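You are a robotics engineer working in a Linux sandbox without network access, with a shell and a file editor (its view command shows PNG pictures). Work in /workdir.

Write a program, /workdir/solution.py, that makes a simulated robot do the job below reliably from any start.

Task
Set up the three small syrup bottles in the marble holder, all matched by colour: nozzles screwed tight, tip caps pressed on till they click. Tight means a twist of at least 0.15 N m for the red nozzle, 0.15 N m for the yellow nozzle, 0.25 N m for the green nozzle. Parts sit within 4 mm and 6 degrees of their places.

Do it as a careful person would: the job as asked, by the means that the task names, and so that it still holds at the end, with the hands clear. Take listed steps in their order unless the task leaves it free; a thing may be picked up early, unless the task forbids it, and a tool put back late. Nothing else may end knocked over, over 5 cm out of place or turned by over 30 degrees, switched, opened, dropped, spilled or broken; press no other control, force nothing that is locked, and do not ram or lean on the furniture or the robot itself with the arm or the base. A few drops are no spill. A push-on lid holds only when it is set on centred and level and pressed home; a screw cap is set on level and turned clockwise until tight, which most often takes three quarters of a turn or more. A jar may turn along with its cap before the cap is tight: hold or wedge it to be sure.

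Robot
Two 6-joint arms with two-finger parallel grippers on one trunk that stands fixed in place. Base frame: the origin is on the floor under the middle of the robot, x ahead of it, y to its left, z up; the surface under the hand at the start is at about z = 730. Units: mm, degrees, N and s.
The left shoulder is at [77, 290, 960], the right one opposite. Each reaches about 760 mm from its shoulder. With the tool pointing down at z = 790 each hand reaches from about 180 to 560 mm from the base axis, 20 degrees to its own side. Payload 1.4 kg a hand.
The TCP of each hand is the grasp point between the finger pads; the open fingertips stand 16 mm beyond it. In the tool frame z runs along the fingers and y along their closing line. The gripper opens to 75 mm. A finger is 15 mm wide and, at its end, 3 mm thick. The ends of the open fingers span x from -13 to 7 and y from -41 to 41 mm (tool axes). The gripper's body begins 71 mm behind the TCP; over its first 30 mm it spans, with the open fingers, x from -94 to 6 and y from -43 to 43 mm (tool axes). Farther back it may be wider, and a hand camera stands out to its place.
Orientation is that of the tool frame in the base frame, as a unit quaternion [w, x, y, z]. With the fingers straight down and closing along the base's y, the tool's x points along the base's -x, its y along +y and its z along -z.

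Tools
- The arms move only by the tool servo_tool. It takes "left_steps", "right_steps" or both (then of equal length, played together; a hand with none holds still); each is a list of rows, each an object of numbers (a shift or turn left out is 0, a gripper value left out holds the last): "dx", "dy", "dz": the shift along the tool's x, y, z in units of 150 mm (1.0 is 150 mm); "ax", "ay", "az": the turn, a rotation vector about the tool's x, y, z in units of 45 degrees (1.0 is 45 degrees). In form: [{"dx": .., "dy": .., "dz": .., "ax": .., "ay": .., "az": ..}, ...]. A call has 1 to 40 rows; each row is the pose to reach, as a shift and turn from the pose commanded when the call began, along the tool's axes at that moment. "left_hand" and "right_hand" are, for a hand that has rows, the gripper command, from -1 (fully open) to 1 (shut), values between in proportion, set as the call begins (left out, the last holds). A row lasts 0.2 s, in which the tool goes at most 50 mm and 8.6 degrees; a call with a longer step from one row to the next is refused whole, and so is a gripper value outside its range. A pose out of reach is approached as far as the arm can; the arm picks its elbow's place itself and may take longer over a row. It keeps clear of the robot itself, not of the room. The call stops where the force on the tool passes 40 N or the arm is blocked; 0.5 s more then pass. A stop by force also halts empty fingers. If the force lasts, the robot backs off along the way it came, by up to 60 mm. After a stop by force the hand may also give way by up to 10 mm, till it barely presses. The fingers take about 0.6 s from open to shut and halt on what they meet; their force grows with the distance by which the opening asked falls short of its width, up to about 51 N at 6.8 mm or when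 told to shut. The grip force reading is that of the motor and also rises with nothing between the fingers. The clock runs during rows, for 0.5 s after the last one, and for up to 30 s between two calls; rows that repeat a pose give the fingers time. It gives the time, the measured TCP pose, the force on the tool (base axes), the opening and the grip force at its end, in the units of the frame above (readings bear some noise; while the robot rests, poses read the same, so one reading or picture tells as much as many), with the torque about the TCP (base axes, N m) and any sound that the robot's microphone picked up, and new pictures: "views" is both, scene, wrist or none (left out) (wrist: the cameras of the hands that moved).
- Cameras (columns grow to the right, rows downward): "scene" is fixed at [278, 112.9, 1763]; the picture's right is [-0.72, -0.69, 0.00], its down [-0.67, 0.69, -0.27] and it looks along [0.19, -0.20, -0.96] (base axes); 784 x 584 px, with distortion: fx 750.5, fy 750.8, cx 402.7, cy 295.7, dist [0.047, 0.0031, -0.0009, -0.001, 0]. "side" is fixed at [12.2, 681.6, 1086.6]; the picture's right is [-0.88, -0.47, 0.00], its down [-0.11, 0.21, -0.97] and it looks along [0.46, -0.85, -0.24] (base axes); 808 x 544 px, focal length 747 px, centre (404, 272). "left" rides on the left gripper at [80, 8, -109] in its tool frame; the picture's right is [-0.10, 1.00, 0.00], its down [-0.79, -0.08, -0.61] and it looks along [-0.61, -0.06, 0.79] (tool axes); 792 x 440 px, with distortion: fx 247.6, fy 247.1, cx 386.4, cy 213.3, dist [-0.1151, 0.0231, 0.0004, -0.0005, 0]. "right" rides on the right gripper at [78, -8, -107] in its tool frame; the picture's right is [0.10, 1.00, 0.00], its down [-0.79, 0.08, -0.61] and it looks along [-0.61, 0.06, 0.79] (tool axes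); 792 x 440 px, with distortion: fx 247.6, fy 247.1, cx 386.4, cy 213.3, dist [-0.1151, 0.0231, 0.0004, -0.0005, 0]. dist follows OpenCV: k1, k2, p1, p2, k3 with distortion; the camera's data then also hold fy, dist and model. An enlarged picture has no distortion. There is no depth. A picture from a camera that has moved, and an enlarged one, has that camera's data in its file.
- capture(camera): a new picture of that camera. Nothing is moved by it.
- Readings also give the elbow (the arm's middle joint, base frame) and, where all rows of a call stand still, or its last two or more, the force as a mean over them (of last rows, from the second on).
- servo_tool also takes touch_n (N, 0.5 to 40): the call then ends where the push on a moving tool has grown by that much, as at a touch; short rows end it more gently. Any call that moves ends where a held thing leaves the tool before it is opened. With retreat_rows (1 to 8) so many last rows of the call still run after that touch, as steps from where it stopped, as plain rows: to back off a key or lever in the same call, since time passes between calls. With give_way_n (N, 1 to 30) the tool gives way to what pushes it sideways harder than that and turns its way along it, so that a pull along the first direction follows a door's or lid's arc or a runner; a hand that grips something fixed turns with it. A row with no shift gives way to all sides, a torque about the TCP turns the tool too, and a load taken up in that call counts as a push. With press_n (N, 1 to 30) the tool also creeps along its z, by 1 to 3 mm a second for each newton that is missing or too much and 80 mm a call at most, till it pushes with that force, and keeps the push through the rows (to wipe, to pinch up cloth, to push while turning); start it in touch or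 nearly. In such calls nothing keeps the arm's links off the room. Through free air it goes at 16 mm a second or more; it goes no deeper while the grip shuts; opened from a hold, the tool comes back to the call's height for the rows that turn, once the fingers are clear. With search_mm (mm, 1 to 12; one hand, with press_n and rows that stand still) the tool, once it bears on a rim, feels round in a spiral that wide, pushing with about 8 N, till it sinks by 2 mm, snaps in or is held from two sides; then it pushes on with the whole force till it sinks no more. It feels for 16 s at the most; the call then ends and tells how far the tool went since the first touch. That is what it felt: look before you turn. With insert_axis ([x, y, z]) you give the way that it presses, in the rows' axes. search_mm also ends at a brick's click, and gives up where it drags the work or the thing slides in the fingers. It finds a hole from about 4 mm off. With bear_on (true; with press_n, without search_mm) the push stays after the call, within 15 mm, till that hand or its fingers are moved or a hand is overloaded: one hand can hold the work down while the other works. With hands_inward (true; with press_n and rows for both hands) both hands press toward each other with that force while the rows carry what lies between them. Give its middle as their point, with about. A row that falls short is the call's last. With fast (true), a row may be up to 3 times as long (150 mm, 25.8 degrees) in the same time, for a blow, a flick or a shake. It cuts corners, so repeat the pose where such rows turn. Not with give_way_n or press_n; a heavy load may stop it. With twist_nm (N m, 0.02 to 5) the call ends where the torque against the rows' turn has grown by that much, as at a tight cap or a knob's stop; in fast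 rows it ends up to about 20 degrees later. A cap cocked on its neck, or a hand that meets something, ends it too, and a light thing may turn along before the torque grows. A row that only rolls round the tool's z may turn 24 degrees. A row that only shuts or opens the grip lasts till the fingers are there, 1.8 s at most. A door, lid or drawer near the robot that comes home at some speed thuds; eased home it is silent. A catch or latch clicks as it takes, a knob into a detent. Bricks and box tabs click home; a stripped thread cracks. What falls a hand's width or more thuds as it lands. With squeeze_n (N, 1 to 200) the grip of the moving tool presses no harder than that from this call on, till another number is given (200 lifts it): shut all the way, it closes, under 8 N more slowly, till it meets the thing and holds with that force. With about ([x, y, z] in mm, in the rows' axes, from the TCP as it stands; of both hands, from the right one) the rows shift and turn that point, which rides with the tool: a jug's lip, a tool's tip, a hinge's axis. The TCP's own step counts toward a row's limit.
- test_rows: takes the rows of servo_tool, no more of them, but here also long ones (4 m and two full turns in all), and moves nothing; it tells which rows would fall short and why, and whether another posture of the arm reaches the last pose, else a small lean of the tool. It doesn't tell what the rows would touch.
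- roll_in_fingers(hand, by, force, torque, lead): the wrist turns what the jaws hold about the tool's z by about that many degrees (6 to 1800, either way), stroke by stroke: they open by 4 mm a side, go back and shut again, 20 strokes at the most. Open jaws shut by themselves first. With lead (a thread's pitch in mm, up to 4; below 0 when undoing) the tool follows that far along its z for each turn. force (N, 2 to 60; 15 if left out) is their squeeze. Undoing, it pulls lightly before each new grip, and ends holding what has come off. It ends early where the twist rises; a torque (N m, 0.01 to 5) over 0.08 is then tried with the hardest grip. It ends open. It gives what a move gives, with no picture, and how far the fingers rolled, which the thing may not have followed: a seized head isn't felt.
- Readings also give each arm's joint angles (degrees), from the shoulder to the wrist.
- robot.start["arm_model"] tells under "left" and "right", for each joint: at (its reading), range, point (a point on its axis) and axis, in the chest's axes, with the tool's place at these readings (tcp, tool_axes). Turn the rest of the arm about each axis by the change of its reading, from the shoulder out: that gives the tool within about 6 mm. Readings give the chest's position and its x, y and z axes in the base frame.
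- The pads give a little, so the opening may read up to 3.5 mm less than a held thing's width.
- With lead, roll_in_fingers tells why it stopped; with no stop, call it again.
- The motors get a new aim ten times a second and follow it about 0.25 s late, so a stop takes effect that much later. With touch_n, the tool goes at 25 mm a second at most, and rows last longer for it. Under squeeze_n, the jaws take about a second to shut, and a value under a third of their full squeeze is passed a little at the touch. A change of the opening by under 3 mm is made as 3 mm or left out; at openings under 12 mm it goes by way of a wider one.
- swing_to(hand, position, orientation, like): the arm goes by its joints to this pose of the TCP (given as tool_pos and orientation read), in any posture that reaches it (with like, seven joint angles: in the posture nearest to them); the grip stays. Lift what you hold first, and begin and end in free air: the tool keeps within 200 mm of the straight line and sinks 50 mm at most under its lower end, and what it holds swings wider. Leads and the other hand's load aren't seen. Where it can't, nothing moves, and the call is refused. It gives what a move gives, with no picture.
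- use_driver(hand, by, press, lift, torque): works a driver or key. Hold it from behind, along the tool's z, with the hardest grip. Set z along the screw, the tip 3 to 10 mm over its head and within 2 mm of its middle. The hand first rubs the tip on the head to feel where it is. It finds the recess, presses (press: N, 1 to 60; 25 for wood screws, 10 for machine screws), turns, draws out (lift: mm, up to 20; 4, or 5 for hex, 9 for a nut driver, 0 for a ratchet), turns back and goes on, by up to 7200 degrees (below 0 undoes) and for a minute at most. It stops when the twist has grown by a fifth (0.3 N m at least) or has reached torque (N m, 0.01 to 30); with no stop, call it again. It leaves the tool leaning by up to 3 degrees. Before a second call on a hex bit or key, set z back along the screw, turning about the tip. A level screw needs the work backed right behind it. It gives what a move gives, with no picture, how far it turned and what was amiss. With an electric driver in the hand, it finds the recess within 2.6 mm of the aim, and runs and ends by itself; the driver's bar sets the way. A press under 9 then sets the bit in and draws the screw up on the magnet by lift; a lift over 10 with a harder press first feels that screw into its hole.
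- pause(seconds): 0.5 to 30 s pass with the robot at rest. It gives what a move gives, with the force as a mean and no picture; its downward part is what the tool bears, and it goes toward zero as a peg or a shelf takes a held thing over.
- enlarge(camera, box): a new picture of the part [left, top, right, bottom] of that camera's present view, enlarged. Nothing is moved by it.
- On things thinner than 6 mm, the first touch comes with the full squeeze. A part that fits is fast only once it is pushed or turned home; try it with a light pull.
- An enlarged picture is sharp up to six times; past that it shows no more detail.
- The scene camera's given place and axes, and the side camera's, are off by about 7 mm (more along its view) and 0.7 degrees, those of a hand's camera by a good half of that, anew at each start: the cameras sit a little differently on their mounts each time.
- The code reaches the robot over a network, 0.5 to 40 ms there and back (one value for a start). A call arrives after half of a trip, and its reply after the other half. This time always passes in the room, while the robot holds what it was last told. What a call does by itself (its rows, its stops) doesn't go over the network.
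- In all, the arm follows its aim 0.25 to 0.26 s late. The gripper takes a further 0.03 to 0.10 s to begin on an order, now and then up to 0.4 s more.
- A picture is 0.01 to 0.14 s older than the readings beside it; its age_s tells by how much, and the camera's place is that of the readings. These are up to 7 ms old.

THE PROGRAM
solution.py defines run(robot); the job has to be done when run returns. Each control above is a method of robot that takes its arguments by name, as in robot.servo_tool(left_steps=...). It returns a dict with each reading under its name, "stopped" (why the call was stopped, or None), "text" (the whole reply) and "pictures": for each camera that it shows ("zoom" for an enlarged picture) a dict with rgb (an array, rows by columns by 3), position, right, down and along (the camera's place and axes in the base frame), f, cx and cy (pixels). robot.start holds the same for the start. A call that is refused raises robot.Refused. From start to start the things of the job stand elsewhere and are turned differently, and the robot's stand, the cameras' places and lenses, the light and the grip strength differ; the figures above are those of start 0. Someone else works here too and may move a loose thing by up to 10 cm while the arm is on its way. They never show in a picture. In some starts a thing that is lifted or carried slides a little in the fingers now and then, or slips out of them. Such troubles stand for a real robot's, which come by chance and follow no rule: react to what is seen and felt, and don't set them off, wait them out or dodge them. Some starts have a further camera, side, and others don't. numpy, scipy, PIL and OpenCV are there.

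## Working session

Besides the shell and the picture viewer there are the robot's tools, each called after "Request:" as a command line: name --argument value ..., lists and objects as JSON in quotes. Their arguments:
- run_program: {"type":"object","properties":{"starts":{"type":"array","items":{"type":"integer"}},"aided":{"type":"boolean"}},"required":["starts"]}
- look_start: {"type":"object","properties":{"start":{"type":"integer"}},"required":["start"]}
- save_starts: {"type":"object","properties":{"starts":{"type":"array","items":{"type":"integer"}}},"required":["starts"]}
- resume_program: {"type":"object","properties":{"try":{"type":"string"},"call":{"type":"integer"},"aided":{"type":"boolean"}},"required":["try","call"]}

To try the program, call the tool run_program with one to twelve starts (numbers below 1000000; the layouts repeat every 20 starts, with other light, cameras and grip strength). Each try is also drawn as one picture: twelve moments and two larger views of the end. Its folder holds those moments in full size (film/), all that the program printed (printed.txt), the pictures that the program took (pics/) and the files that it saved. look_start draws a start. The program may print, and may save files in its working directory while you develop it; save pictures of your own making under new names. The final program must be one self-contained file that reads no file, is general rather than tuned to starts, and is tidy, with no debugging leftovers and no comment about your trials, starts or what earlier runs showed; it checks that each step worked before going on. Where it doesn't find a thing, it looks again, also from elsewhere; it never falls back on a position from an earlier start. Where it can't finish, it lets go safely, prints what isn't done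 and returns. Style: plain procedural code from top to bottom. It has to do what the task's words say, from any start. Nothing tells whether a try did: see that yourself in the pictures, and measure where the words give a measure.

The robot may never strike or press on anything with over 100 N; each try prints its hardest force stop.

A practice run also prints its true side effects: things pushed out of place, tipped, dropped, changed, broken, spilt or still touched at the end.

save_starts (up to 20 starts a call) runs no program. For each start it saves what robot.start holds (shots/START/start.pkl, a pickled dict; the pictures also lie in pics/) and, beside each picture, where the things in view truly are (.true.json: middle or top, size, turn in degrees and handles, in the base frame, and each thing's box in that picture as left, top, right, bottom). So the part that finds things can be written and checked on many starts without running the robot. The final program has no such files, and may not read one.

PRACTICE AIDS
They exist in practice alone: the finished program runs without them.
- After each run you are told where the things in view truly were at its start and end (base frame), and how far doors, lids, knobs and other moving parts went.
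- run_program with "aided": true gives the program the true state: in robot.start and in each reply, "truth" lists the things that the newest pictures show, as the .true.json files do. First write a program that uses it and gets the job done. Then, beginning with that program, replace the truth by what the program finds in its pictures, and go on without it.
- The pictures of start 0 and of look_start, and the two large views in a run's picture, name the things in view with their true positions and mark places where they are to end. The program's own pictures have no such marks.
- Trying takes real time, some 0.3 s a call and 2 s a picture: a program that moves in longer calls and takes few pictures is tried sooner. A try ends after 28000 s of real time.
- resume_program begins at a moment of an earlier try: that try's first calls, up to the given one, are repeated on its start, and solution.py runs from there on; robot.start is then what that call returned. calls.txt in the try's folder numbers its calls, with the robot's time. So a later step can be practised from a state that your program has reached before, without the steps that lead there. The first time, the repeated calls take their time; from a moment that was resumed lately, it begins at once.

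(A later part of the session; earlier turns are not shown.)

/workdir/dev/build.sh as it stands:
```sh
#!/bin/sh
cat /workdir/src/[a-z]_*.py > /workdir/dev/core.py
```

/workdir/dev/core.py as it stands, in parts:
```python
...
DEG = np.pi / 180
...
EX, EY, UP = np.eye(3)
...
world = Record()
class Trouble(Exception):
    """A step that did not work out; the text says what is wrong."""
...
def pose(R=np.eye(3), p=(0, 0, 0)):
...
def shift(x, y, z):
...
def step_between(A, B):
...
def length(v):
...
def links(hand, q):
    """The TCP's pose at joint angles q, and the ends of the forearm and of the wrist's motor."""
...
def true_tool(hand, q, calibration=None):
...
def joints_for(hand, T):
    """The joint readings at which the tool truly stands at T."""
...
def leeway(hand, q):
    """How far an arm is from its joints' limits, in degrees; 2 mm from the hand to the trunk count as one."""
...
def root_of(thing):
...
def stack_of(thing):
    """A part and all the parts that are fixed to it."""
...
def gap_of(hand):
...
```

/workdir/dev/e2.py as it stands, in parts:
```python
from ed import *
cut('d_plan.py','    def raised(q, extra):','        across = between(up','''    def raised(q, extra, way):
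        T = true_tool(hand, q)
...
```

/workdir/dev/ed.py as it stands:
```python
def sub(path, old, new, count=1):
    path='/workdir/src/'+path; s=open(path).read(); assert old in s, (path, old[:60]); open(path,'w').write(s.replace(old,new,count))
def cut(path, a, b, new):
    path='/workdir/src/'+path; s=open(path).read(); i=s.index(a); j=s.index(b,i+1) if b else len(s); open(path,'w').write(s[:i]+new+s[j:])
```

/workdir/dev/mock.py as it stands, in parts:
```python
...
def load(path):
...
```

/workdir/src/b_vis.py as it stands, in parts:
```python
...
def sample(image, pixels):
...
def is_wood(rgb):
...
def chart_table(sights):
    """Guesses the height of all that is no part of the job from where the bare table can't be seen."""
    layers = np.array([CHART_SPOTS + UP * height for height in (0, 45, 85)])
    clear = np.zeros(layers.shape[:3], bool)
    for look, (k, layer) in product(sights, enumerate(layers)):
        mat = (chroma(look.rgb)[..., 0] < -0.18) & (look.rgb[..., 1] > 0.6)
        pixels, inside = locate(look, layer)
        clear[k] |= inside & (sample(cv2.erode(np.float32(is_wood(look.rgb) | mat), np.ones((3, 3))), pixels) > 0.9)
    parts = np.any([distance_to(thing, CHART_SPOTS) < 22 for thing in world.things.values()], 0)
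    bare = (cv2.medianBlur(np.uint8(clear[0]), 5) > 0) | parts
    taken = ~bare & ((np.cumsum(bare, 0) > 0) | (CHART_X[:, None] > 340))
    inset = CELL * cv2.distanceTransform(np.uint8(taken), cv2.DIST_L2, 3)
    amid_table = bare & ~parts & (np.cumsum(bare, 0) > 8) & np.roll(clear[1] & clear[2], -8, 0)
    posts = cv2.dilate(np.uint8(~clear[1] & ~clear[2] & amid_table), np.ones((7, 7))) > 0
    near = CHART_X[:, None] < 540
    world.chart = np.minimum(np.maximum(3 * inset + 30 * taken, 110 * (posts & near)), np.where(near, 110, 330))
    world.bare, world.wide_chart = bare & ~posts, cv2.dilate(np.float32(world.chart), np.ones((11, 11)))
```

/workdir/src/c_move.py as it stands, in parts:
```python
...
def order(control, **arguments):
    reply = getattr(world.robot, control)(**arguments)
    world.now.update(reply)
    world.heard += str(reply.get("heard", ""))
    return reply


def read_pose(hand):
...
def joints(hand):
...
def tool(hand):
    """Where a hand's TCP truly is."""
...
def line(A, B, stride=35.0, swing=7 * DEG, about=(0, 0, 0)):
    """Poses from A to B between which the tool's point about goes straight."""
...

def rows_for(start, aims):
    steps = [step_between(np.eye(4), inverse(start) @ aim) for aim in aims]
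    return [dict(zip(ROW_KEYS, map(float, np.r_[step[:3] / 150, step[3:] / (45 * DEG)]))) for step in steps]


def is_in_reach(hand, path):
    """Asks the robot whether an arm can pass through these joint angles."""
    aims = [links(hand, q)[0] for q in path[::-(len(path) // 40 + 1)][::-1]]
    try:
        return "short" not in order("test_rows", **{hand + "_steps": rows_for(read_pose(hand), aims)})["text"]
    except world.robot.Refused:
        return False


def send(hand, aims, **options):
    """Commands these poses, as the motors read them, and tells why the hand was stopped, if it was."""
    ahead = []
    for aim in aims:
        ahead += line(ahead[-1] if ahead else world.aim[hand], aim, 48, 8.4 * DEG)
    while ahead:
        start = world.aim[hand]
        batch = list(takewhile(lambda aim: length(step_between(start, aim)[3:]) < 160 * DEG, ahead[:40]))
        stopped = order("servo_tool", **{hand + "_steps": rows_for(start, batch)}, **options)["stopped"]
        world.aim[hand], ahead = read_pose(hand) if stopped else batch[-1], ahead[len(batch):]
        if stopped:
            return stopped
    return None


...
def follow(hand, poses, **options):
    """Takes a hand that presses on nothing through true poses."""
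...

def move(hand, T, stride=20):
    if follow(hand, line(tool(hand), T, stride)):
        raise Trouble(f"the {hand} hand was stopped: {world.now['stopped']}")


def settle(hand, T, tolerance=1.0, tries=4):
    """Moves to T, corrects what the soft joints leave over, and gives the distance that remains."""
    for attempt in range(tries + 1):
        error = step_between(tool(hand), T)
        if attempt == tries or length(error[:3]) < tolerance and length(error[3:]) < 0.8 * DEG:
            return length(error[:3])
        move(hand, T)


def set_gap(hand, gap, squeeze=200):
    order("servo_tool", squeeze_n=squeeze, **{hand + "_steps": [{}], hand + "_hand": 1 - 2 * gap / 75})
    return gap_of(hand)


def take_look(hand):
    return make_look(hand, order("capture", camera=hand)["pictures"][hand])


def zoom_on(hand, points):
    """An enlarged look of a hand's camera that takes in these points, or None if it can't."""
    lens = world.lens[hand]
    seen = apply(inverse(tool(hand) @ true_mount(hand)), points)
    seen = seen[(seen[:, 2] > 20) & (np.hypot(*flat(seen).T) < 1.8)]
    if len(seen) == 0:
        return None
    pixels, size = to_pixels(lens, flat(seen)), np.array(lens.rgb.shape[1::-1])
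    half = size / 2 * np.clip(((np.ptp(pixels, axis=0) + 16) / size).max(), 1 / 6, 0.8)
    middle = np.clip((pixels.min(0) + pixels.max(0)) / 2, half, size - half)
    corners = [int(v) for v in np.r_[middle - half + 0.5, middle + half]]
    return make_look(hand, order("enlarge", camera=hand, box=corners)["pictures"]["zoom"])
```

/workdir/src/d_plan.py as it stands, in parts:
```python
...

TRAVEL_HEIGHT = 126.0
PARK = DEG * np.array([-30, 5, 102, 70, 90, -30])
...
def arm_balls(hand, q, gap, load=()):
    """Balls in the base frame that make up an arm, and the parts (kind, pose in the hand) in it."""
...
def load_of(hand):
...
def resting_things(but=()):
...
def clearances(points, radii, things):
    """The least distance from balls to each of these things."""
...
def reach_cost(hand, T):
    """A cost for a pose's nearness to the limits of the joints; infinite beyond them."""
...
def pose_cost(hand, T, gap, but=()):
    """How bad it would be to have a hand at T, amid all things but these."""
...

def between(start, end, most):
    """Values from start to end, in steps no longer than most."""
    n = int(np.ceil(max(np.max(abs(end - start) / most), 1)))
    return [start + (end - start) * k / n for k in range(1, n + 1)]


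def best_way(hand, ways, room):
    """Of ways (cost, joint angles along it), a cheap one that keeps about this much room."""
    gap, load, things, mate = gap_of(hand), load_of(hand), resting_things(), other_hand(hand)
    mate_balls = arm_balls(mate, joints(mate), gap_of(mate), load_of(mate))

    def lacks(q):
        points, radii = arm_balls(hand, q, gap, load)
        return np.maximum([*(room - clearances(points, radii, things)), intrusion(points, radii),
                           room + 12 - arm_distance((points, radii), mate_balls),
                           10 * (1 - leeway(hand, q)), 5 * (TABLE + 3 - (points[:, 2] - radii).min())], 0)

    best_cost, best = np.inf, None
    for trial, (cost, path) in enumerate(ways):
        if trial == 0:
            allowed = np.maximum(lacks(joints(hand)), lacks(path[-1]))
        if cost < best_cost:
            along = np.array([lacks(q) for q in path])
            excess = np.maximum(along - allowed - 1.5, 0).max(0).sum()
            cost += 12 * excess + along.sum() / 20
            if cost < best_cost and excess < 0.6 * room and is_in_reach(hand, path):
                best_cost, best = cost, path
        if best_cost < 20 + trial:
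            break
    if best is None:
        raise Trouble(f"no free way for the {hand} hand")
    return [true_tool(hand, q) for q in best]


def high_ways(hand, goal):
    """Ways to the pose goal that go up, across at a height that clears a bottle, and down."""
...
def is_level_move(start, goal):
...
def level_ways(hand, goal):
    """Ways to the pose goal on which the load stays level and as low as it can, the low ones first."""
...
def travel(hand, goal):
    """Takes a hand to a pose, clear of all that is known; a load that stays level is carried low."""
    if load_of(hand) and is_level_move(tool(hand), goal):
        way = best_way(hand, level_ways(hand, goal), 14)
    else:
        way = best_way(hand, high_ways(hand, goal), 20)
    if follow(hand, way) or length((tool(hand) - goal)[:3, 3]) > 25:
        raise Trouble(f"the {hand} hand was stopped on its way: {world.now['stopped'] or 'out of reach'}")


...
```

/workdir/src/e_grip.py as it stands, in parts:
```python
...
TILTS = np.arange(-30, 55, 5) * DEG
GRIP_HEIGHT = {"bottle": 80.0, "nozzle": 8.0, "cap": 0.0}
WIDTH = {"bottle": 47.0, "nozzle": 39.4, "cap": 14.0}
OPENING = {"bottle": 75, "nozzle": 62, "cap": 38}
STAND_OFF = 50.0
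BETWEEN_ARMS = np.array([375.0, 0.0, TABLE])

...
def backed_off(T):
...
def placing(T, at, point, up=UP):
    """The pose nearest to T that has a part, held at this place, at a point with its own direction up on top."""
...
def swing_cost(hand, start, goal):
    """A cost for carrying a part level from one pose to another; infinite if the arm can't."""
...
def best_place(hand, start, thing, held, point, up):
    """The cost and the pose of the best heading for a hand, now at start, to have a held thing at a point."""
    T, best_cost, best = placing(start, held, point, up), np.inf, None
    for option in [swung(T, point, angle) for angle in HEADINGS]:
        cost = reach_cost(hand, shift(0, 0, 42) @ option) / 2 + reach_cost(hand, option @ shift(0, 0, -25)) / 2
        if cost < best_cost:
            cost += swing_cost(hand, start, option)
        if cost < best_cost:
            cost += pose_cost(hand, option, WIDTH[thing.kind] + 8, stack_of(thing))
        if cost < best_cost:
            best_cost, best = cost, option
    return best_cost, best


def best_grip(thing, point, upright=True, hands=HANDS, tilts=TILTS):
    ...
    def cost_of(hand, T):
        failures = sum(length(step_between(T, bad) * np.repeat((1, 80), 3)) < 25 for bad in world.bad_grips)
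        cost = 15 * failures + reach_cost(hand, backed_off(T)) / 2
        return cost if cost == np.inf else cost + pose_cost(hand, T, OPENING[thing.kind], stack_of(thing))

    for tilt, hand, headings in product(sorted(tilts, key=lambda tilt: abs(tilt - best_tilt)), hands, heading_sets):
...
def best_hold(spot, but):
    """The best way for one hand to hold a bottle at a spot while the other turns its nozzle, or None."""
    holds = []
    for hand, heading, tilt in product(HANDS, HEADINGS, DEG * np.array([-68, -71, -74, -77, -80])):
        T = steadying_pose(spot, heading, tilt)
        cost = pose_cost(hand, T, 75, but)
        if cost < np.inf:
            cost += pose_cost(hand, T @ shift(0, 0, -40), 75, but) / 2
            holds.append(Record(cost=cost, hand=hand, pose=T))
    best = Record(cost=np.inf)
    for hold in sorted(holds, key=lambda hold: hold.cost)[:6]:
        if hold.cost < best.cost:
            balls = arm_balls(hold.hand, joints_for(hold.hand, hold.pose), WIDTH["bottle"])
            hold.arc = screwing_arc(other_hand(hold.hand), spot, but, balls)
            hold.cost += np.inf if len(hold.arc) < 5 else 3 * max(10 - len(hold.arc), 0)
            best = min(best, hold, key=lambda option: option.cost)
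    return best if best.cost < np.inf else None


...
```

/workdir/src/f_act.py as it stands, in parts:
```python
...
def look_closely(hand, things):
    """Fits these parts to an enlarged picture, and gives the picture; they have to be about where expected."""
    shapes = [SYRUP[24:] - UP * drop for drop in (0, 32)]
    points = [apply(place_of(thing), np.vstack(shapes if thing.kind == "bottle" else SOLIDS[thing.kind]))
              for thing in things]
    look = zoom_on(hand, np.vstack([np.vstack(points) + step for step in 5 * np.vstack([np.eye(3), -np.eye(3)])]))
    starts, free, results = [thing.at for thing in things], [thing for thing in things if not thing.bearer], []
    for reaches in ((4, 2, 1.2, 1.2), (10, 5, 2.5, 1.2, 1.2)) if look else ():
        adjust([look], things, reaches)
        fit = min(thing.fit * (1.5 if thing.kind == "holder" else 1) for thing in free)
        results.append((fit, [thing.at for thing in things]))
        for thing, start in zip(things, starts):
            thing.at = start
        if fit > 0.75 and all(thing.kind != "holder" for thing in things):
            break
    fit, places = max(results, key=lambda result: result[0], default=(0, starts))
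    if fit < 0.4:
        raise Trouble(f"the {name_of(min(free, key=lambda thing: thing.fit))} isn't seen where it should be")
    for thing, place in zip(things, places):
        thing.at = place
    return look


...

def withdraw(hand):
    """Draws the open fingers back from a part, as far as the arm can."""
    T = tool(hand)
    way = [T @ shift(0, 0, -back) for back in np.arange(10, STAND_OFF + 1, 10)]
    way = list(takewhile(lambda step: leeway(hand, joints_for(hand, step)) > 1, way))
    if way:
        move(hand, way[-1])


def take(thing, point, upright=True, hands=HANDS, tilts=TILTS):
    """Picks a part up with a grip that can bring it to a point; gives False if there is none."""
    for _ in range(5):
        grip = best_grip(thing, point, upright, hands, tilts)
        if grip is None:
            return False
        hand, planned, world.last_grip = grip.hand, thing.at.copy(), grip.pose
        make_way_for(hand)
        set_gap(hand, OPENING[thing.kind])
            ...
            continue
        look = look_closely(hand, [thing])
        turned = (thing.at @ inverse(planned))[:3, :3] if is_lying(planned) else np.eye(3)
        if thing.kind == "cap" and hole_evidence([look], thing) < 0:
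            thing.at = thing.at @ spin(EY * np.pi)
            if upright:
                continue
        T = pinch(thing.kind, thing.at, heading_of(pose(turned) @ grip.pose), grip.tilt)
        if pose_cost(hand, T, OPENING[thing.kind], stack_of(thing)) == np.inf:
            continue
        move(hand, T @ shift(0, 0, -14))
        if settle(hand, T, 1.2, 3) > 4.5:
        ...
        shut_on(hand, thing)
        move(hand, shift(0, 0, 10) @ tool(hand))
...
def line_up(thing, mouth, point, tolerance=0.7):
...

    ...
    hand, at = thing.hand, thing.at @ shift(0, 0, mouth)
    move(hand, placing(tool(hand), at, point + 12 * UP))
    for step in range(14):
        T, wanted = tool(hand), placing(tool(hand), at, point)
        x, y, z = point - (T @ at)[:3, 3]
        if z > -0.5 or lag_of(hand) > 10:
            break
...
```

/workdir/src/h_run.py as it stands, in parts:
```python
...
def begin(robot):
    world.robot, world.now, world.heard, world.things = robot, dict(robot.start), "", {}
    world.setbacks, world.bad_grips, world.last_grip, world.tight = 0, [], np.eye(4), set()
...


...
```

```bash
cd /workdir; cp -r src src_029
cd dev; cat > e1.py <<'E'
from ed import *
# ---- c_move
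sub('c_move.py','''    world.heard += str(reply.get("heard", ""))
''','''    world.heard += str(reply.get("heard", ""))
    world.still = world.still and control != "servo_tool"
''')
cut('c_move.py','def is_in_reach','def send','''def first_rows(start, aims):
    """As many of these poses as go into one call."""
    return list(takewhile(lambda aim: length(step_between(start, aim)[3:]) < 160 * DEG, aims[:40]))


def is_in_reach(hand, path):
    """Asks the robot whether an arm can pass through these joint angles."""
    start, aims = read_pose(hand), [links(hand, q)[0] for q in path[::-(len(path) // 40 + 1)][::-1]]
    with suppress(world.robot.Refused):
        return "short" not in order("test_rows", **{hand + "_steps": rows_for(start, first_rows(start, aims))})["text"]
    return True


''')
sub('c_move.py','''        batch = list(takewhile(lambda aim: length(step_between(start, aim)[3:]) < 160 * DEG, ahead[:40]))
''','''        batch = first_rows(start, ahead)
''')
sub('c_move.py','''def rows_for(start''','''def eased(start, path):
    """A path averaged over a second, the period at which a stretched arm sways, call by call."""
    padded = np.array([start] * 4 + path[:36] + path[:36][-1:] * 4)
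    steps = [padded[k:k + 5].mean(0) for k in range(len(padded) - 4)]
    return steps + eased(steps[-1], path[36:]) if path[36:] else steps


def is_stretched(hand, T):
    return joints_for(hand, T)[2] < 80 * DEG


def rows_for(start''')
cut('c_move.py','def move(','def settle','''def move(hand, T, stride=20):
    """Takes a hand straight to a pose."""
    way = line(tool(hand), T, stride)
    if is_stretched(hand, T):
        way = [true_tool(hand, q) for q in eased(joints(hand), [joints_for(hand, step) for step in way])]
    if follow(hand, way):
        raise Trouble(f"the {hand} hand was stopped: {world.now['stopped']}")


def come_to_rest(hand):
    """Waits till a stretched arm has stopped swaying."""
    for _ in range(4):
        before = tool(hand)
        if is_stretched(hand, before) and not world.still:
            order("pause", seconds=0.5)
            world.still = length((tool(hand) - before)[:3, 3]) < 0.4


''')
sub('c_move.py','''def take_look(hand):
''','''def take_look(hand):
    come_to_rest(hand)
''')
sub('c_move.py','''    lens = world.lens[hand]
''','''    come_to_rest(hand)
    lens = world.lens[hand]
''')
sub('h_run.py','world.robot, world.now, world.heard, world.things = robot, dict(robot.start), "", {}','world.robot, world.now, world.heard, world.still, world.things = robot, dict(robot.start), "", True, {}')
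# ---- d_plan
sub('d_plan.py','''def between(start''','''def approach_cost(hand, T, gap, but):
    """How bad it would be to come to T along the fingers, or to leave it that way."""
    cost = pose_cost(hand, T, gap, but)
    for back in (STAND_OFF / 2, STAND_OFF):
        cost += pose_cost(hand, T @ shift(0, 0, -back), gap, but) / 4 if cost < np.inf else 0
    return cost


def between(start''')
sub('d_plan.py','''            allowed = np.maximum(lacks(joints(hand)), lacks(path[-1]))
        if cost < best_cost:
''','''            allowed = np.maximum(lacks(joints(hand)), np.minimum(lacks(path[-1]), room / 2 + 1))
        if cost < best_cost:
            path = eased(joints(hand), path)
''')
sub('d_plan.py','TRAVEL_HEIGHT = 126.0','TRAVEL_HEIGHT, STAND_OFF = 126.0, 50.0')
sub('e_grip.py','STAND_OFF = 50.0\n','')
sub('b_vis.py','''    world.bare, world.wide_chart = bare & ~posts, cv2.dilate(np.float32(world.chart), np.ones((11, 11)))
''','''    world.wide_chart = cv2.dilate(np.float32(world.chart), np.ones((11, 11)))
    world.bare = bare & ~posts & (parts | (cv2.medianBlur(np.uint8(wooden), 5) > 0))
''')
sub('b_vis.py','''    clear = np.zeros(layers.shape[:3], bool)
''','''    clear, wooden = np.zeros(layers.shape[:3], bool), np.zeros(layers.shape[1:3], bool)
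''')
sub('b_vis.py','''np.ones((3, 3))), pixels) > 0.9)
''','''np.ones((3, 3))), pixels) > 0.9)
        wooden |= inside & is_wood(sample(look.rgb, pixels)) & (k == 0)
''')
E
python e1.py && sh build.sh; python - <<'E'
import json,glob
for f in sorted(glob.glob('/workdir/shots/3/pics/*scene.true.json')):
    for t in json.load(open(f))['things'] if isinstance(json.load(open(f)),dict) else json.load(open(f)):
        print(t['name'],t.get('centre'),t.get('yaw'),t.get('tilt'),t.get('size'))
E
ls /workdir/dev/w*.pkl; ls -d /workdir/runs/02[69]_*
```

```text
syrup holder [601.0, 67.0, 748.0] 91.0 0 [230.0, 76.0, 36.0]
small hibiscus syrup bottle [442.0, 158.0, 790.0] 87.0 0 [47.0, 47.0, 120.0]
small tea syrup bottle [488.0, 271.0, 790.0] -112.0 0 [47.0, 47.0, 120.0]
small mint syrup bottle [513.0, 167.0, 790.0] -4.0 0 [47.0, 47.0, 120.0]
red nozzle [501.0, -168.0, 749.0] 46.0 0 [39.0, 39.0, 39.0]
red tip cap [392.0, -172.0, 737.0] -161.0 90 [14.0, 14.0, 20.0]
yellow nozzle [493.0, 25.0, 749.0] -167.0 0 [39.0, 39.0, 39.0]
yellow tip cap [533.0, -81.0, 737.0] 39.0 90 [14.0, 14.0, 20.0]
green nozzle [474.0, -60.0, 749.0] -15.0 0 [39.0, 39.0, 39.0]
green tip cap [732.0, -109.0, 737.0] -2.0 90 [14.0, 14.0, 20.0]
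little teapot [417.0, -530.0, 771.0] 0.0 0 [121.0, 60.0, 82.0]
infuser basket [374.0, -435.0, 757.0] -90.0 0 [58.0, 58.0, 54.0]
little teapot lid [477.0, -435.0, 746.0] -90.0 0 [58.0, 58.0, 32.0]
little cup [427.0, -355.0, 755.0] -90.0 0 [56.0, 56.0, 50.0]
timer pillar [434.0, 505.0, 787.0] -90.0 0 [15.0, 14.0, 90.0]
timer pillar [434.0, 435.0, 787.0] -90.0 0 [15.0, 14.0, 90.0]
/workdir/dev/w0.pkl
/workdir/dev/w1.pkl
/workdir/dev/w12.pkl
/workdir/dev/w13.pkl
/workdir/dev/w17.pkl
/workdir/dev/w18.pkl
/workdir/dev/w2.pkl
/workdir/dev/w3.pkl
/workdir/dev/w4.pkl
/workdir/dev/w5.pkl
/workdir/dev/w6.pkl
/workdir/dev/w7.pkl
/workdir/runs/026_start0
/workdir/runs/026_start1
/workdir/runs/026_start4
/workdir/runs/026_start8
/workdir/runs/029_start10
/workdir/runs/029_start11
/workdir/runs/029_start14
/workdir/runs/029_start9
```

```bash
cd /workdir/dev; cat > e2.py <<'E'
from ed import *
cut('d_plan.py','    best_cost, best = np.inf, None\n    for trial','        if best_cost < 20 + trial','''    best_cost, best, at_start = np.inf, None, lacks(joints(hand))
    for trial, (cost, path) in enumerate(ways):
        if cost < best_cost:
            path = eased(joints(hand), path)
            along = np.array([lacks(q) for q in path])
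            excess = np.maximum(along - np.maximum(at_start, along[-1]) - 1.5, 0).max(0).sum()
            touches = (along > np.maximum(at_start + 1.5, room - 2))[:, :len(things)].any()
            cost += 12 * excess + along.sum() / 20
            if cost < best_cost and excess < 0.6 * room and not touches and is_in_reach(hand, path):
                best_cost, best = cost, path
''')
sub('d_plan.py','''    if best is None:
        raise Trouble(f"no free way for the {hand} hand")
    return [true_tool(hand, q) for q in best]
''','''    return best and [true_tool(hand, q) for q in best]
''')
sub('d_plan.py','''a cheap one that keeps about this much room."""''','''the poses of a cheap one that keeps about this much room, or None."""''')
cut('d_plan.py','    if load_of(hand) and is_level_move','    if follow(hand, way) or','''    way = load_of(hand) and is_level_move(tool(hand), goal) and best_way(hand, level_ways(hand, goal), 14)
    way = way or best_way(hand, high_ways(hand, goal), 20)
    if not way:
        raise Trouble(f"no free way for the {hand} hand")
''')
sub('e_grip.py','"cap": 0.0}','"cap": 3.5}')
sub('e_grip.py','''        cost = reach_cost(hand, shift(0, 0, 42) @ option) / 2 + reach_cost(hand, option @ shift(0, 0, -25)) / 2
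        if cost < best_cost:
            cost += swing_cost(hand, start, option)
        if cost < best_cost:
            cost += pose_cost(hand, option, WIDTH[thing.kind] + 8, stack_of(thing))
''','''        cost = reach_cost(hand, shift(0, 0, 42) @ option) / 2 + reach_cost(hand, option)
        if cost < best_cost:
            cost += swing_cost(hand, start, option)
        if cost < best_cost:
            cost += approach_cost(hand, option, WIDTH[thing.kind] + 14, stack_of(thing), 30)
''')
sub('d_plan.py','def approach_cost(hand, T, gap, but):','def approach_cost(hand, T, gap, but, distance=STAND_OFF):')
sub('d_plan.py','for back in (STAND_OFF / 2, STAND_OFF):','for back in (distance / 2, distance):')
sub('e_grip.py','''        cost = 15 * failures + reach_cost(hand, backed_off(T)) / 2
        return cost if cost == np.inf else cost + pose_cost(hand, T, OPENING[thing.kind], stack_of(thing))
''','''        return 15 * failures + approach_cost(hand, T, OPENING[thing.kind], stack_of(thing))
''')
sub('e_grip.py','''        cost = pose_cost(hand, T, 75, but)
        if cost < np.inf:
            cost += pose_cost(hand, T @ shift(0, 0, -40), 75, but) / 2
''','''        cost = approach_cost(hand, T, 75, but, 40)
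        if cost < np.inf:
''')
# withdraw keeps clear
cut('f_act.py','def withdraw','def take(','''def withdraw(hand):
    """Draws the open fingers back from a part, as far as the arm can without coming near another."""
    def rooms(T):
        return clearances(*arm_balls(hand, joints_for(hand, T), gap_of(hand)), resting_things())

    def is_free(T):
        return leeway(hand, joints_for(hand, T)) > 1 and (rooms(T) > least).all()

    least = np.minimum(rooms(tool(hand)) - 3, 5)
    way = list(takewhile(is_free, [tool(hand) @ shift(0, 0, -back) for back in np.arange(10, STAND_OFF + 1, 10)]))
    if way:
        move(hand, way[-1])


''')
sub('f_act.py','''        if pose_cost(hand, T, OPENING[thing.kind], stack_of(thing)) == np.inf:
''','''        if approach_cost(hand, T, OPENING[thing.kind], stack_of(thing), 30) == np.inf:
''')
sub('f_act.py','''        fit = min(thing.fit * (1.5 if thing.kind == "holder" else 1) for thing in free)
''','''        fits = [1.5 * thing.fit if thing.kind == "holder" else
                max(part.fit for part in things if root_of(part) is thing) for thing in free]
        fit = min(fits)
''')
sub('f_act.py','''    move(hand, placing(tool(hand), at, point + 12 * UP))
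    for step in range(14):
''','''    move(hand, placing(tool(hand), at, point + 12 * UP))
    come_to_rest(hand)
    world.aim[hand] = read_pose(hand)
    for step in range(14):
''')
E
python e2.py && sh build.sh; timeout 100 python presses.py 026_start0 026_start1 026_start4 026_start8 029_start9 029_start10 029_start11 029_start14 | cut -c1-200 | head -70
```

```text
start0 643 green r t-5 steps 14 SNAP | first d(0,1,34) t0/0 | last lag 37 Fz 8 gap 12.6 d(0,-1,17) t1/2
start1 191 green r t0 steps 12 SNAP | first d(-2,1,32) t0/1 | last lag 33 Fz 12 gap 12.8 d(0,0,17) t0/2
start1 391 yellow r t35 steps 5 no   | first d(-3,3,32) t0/1 | last lag 16 Fz 4 gap 12.2 d(-2,3,29) t0/1
start1 407 yellow r t35 steps 5 no   | first d(-4,2,31) t0/0 | last lag 14 Fz 4 gap 12.2 d(-3,2,29) t0/1
start1 426 yellow r t35 steps 27 no   | first d(-2,1,31) t0/1 | last lag 97 Fz 21 gap 12.2 d(-1,0,20) t1/2
start1 464 yellow r t35 steps 5 no   | first d(-5,3,32) t0/1 | last lag 13 Fz 4 gap 12.2 d(-4,3,29) t1/1
start1 538 yellow r t35 steps 16 SNAP | first d(-1,-2,32) t0/1 | last lag 45 Fz 10 gap 12.5 d(0,0,17) t1/1
start1 781 red r t30 steps 16 SNAP | first d(-2,0,33) t0/1 | last lag 43 Fz 11 gap 12.5 d(0,0,17) t0/1
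start4 362 yellow r t35 steps 14 SNAP | first d(2,-1,33) t0/1 | last lag 36 Fz 9 gap 12.6 d(0,0,17) t1/1
start4 641 red l t35 steps 15 SNAP | first d(0,3,33) t0/1 | last lag 41 Fz 11 gap 12.4 d(0,0,17) t1/1
start4 1233 green r t-5 steps 5 no   | first d(0,3,31) t0/1 | last lag 14 Fz 2 gap 12.8 d(1,3,29) t0/2
start4 1250 green r t-5 steps 27 SNAP | first d(-1,0,31) t0/8 | last lag 93 Fz 16 gap 12.8 d(2,0,17) t2/6
start8 202 red r t-5 steps 6 no   | first d(-5,4,34) t0/1 | last lag 13 Fz 2 gap 12.7 d(-3,5,29) t0/2
start8 221 red r t-5 steps 15 SNAP | first d(-2,-1,30) t0/0 | last lag 43 Fz 8 gap 12.4 d(-1,-1,17) t0/3
start8 432 yellow r t35 steps 17 SNAP | first d(0,-1,34) t0/1 | last lag 49 Fz 10 gap 12.4 d(0,0,17) t1/1
start8 931 green r t0 steps 20 SNAP | first d(-2,-1,30) t0/0 | last lag 62 Fz 9 gap 12.7 d(0,0,17) t0/1
start9 428 red r t5 steps 21 SNAP | first d(-1,0,30) t0/0 | last lag 70 Fz 6 gap 12.7 d(0,-1,17) t0/2
start9 934 green r t-10 steps 14 SNAP | first d(0,0,33) t0/5 | last lag 38 Fz 10 gap 12.5 d(0,1,17) t2/4
start9 1290 yellow r t35 steps 27 no   | first d(0,-1,32) t0/0 | last lag 93 Fz 21 gap 12.2 d(0,-1,19) t1/2
start9 1333 yellow r t35 steps 27 no   | first d(1,0,32) t0/1 | last lag 92 Fz 21 gap 12.2 d(0,0,19) t2/2
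start9 1373 yellow r t35 steps 27 no   | first d(0,1,31) t0/0 | last lag 92 Fz 20 gap 12.2 d(0,0,19) t2/2
start9 1413 yellow r t35 steps 27 no   | first d(1,-3,31) t0/1 | last lag 93 Fz 21 gap 12.2 d(0,-1,19) t1/2
start9 1454 yellow r t35 steps 27 no   | first d(2,1,33) t0/1 | last lag 91 Fz 20 gap 12.2 d(0,0,19) t3/2
start9 1494 yellow r t35 steps 27 no   | first d(-2,-2,30) t0/0 | last lag 92 Fz 22 gap 12.2 d(0,-1,19) t1/2
start9 1718 yellow r t-10 steps 14 SNAP | first d(-1,0,32) t0/7 | last lag 39 Fz 8 gap 12.5 d(1,0,17) t2/5
start10 296 green r t30 steps 13 SNAP | first d(-1,-2,34) t0/0 | last lag 32 Fz 7 gap 12.5 d(0,-1,17) t0/2
start10 885 red r t30 steps 27 no   | first d(-1,-2,33) t0/1 | last lag 93 Fz 20 gap 12.5 d(0,-1,18) t1/3
start10 925 red r t30 steps 27 no   | first d(-1,-2,33) t0/1 | last lag 92 Fz 17 gap 12.5 d(0,0,18) t1/2
start10 965 red r t30 steps 27 no   | first d(0,0,32) t0/1 | last lag 94 Fz 20 gap 12.5 d(0,0,18) t2/2
start10 1006 red r t30 steps 5 no   | first d(0,-4,33) t0/0 | last lag 16 Fz 2 gap 12.5 d(0,-3,29) t1/1
start10 1024 red r t30 steps 27 no   | first d(1,-2,33) t0/1 | last lag 93 Fz 20 gap 12.5 d(1,-1,18) t2/2
start10 1064 red r t30 steps 5 no   | first d(-4,0,32) t0/0 | last lag 15 Fz 4 gap 12.5 d(-3,1,29) t1/1
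start10 1142 red r t-5 steps 4 no   | first d(1,2,30) t0/1 | last lag -3 Fz 6 gap 12.9 d(1,0,18) t1/2
start10 1381 red l t35 steps 27 no   | first d(0,0,31) t0/1 | last lag 96 Fz 16 gap 12.2 d(-1,1,23) t1/3
start10 1421 red l t35 steps 27 no   | first d(-2,-3,32) t0/0 | last lag 94 Fz 15 gap 12.2 d(-1,-1,23) t0/2
start10 1462 red l t35 steps 27 no   | first d(2,-1,33) t0/0 | last lag 94 Fz 15 gap 12.2 d(1,1,23) t1/2
start10 1502 red l t35 steps 5 no   | first d(-4,-1,29) t0/1 | last lag 15 Fz 3 gap 12.2 d(-2,-3,29) t0/1
start10 1521 red l t35 steps 5 no   | first d(-1,-5,34) t0/1 | last lag 15 Fz 2 gap 12.2 d(-1,-5,29) t0/1
start10 1541 red l t35 steps 27 no   | first d(-3,1,32) t0/1 | last lag 90 Fz 16 gap 12.2 d(-2,0,23) t0/2
start10 1913 red r t-5 steps 1 no   | first d(12,-14,29) t0/9 | last lag None Fz 2 gap 12.9 d(12,-14,29) t0/9
start10 1985 red r t-5 steps 16 SNAP | first d(1,-1,33) t0/1 | last lag 46 Fz 9 gap 12.9 d(0,0,16) t2/2
start11 211 green r t35 steps 16 SNAP | first d(1,-1,31) t0/2 | last lag 46 Fz 11 gap 12.5 d(0,0,17) t0/3
start11 1554 red r t-10 steps 27 SNAP | first d(-1,0,32) t0/2 | last lag 91 Fz 11 gap 12.5 d(0,-1,17) t2/3
start11 1802 yellow r t-5 steps 16 SNAP | first d(-1,0,31) t0/6 | last lag 48 Fz 10 gap 12.5 d(1,0,17) t1/5
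start14 216 green l t0 steps 4 no   | first d(1,2,32) t0/1 | last lag 15 Fz 1 gap 12.6 d(2,1,29) t0/2
start14 235 green l t0 steps 22 SNAP | first d(0,2,32) t0/0 | last lag 75 Fz 9 gap 12.6 d(0,0,17) t1/2
start14 900 red r t-5 steps 17 SNAP | first d(1,-1,33) t0/2 | last lag 52 Fz 11 gap 12.7 d(0,0,17) t1/3
```

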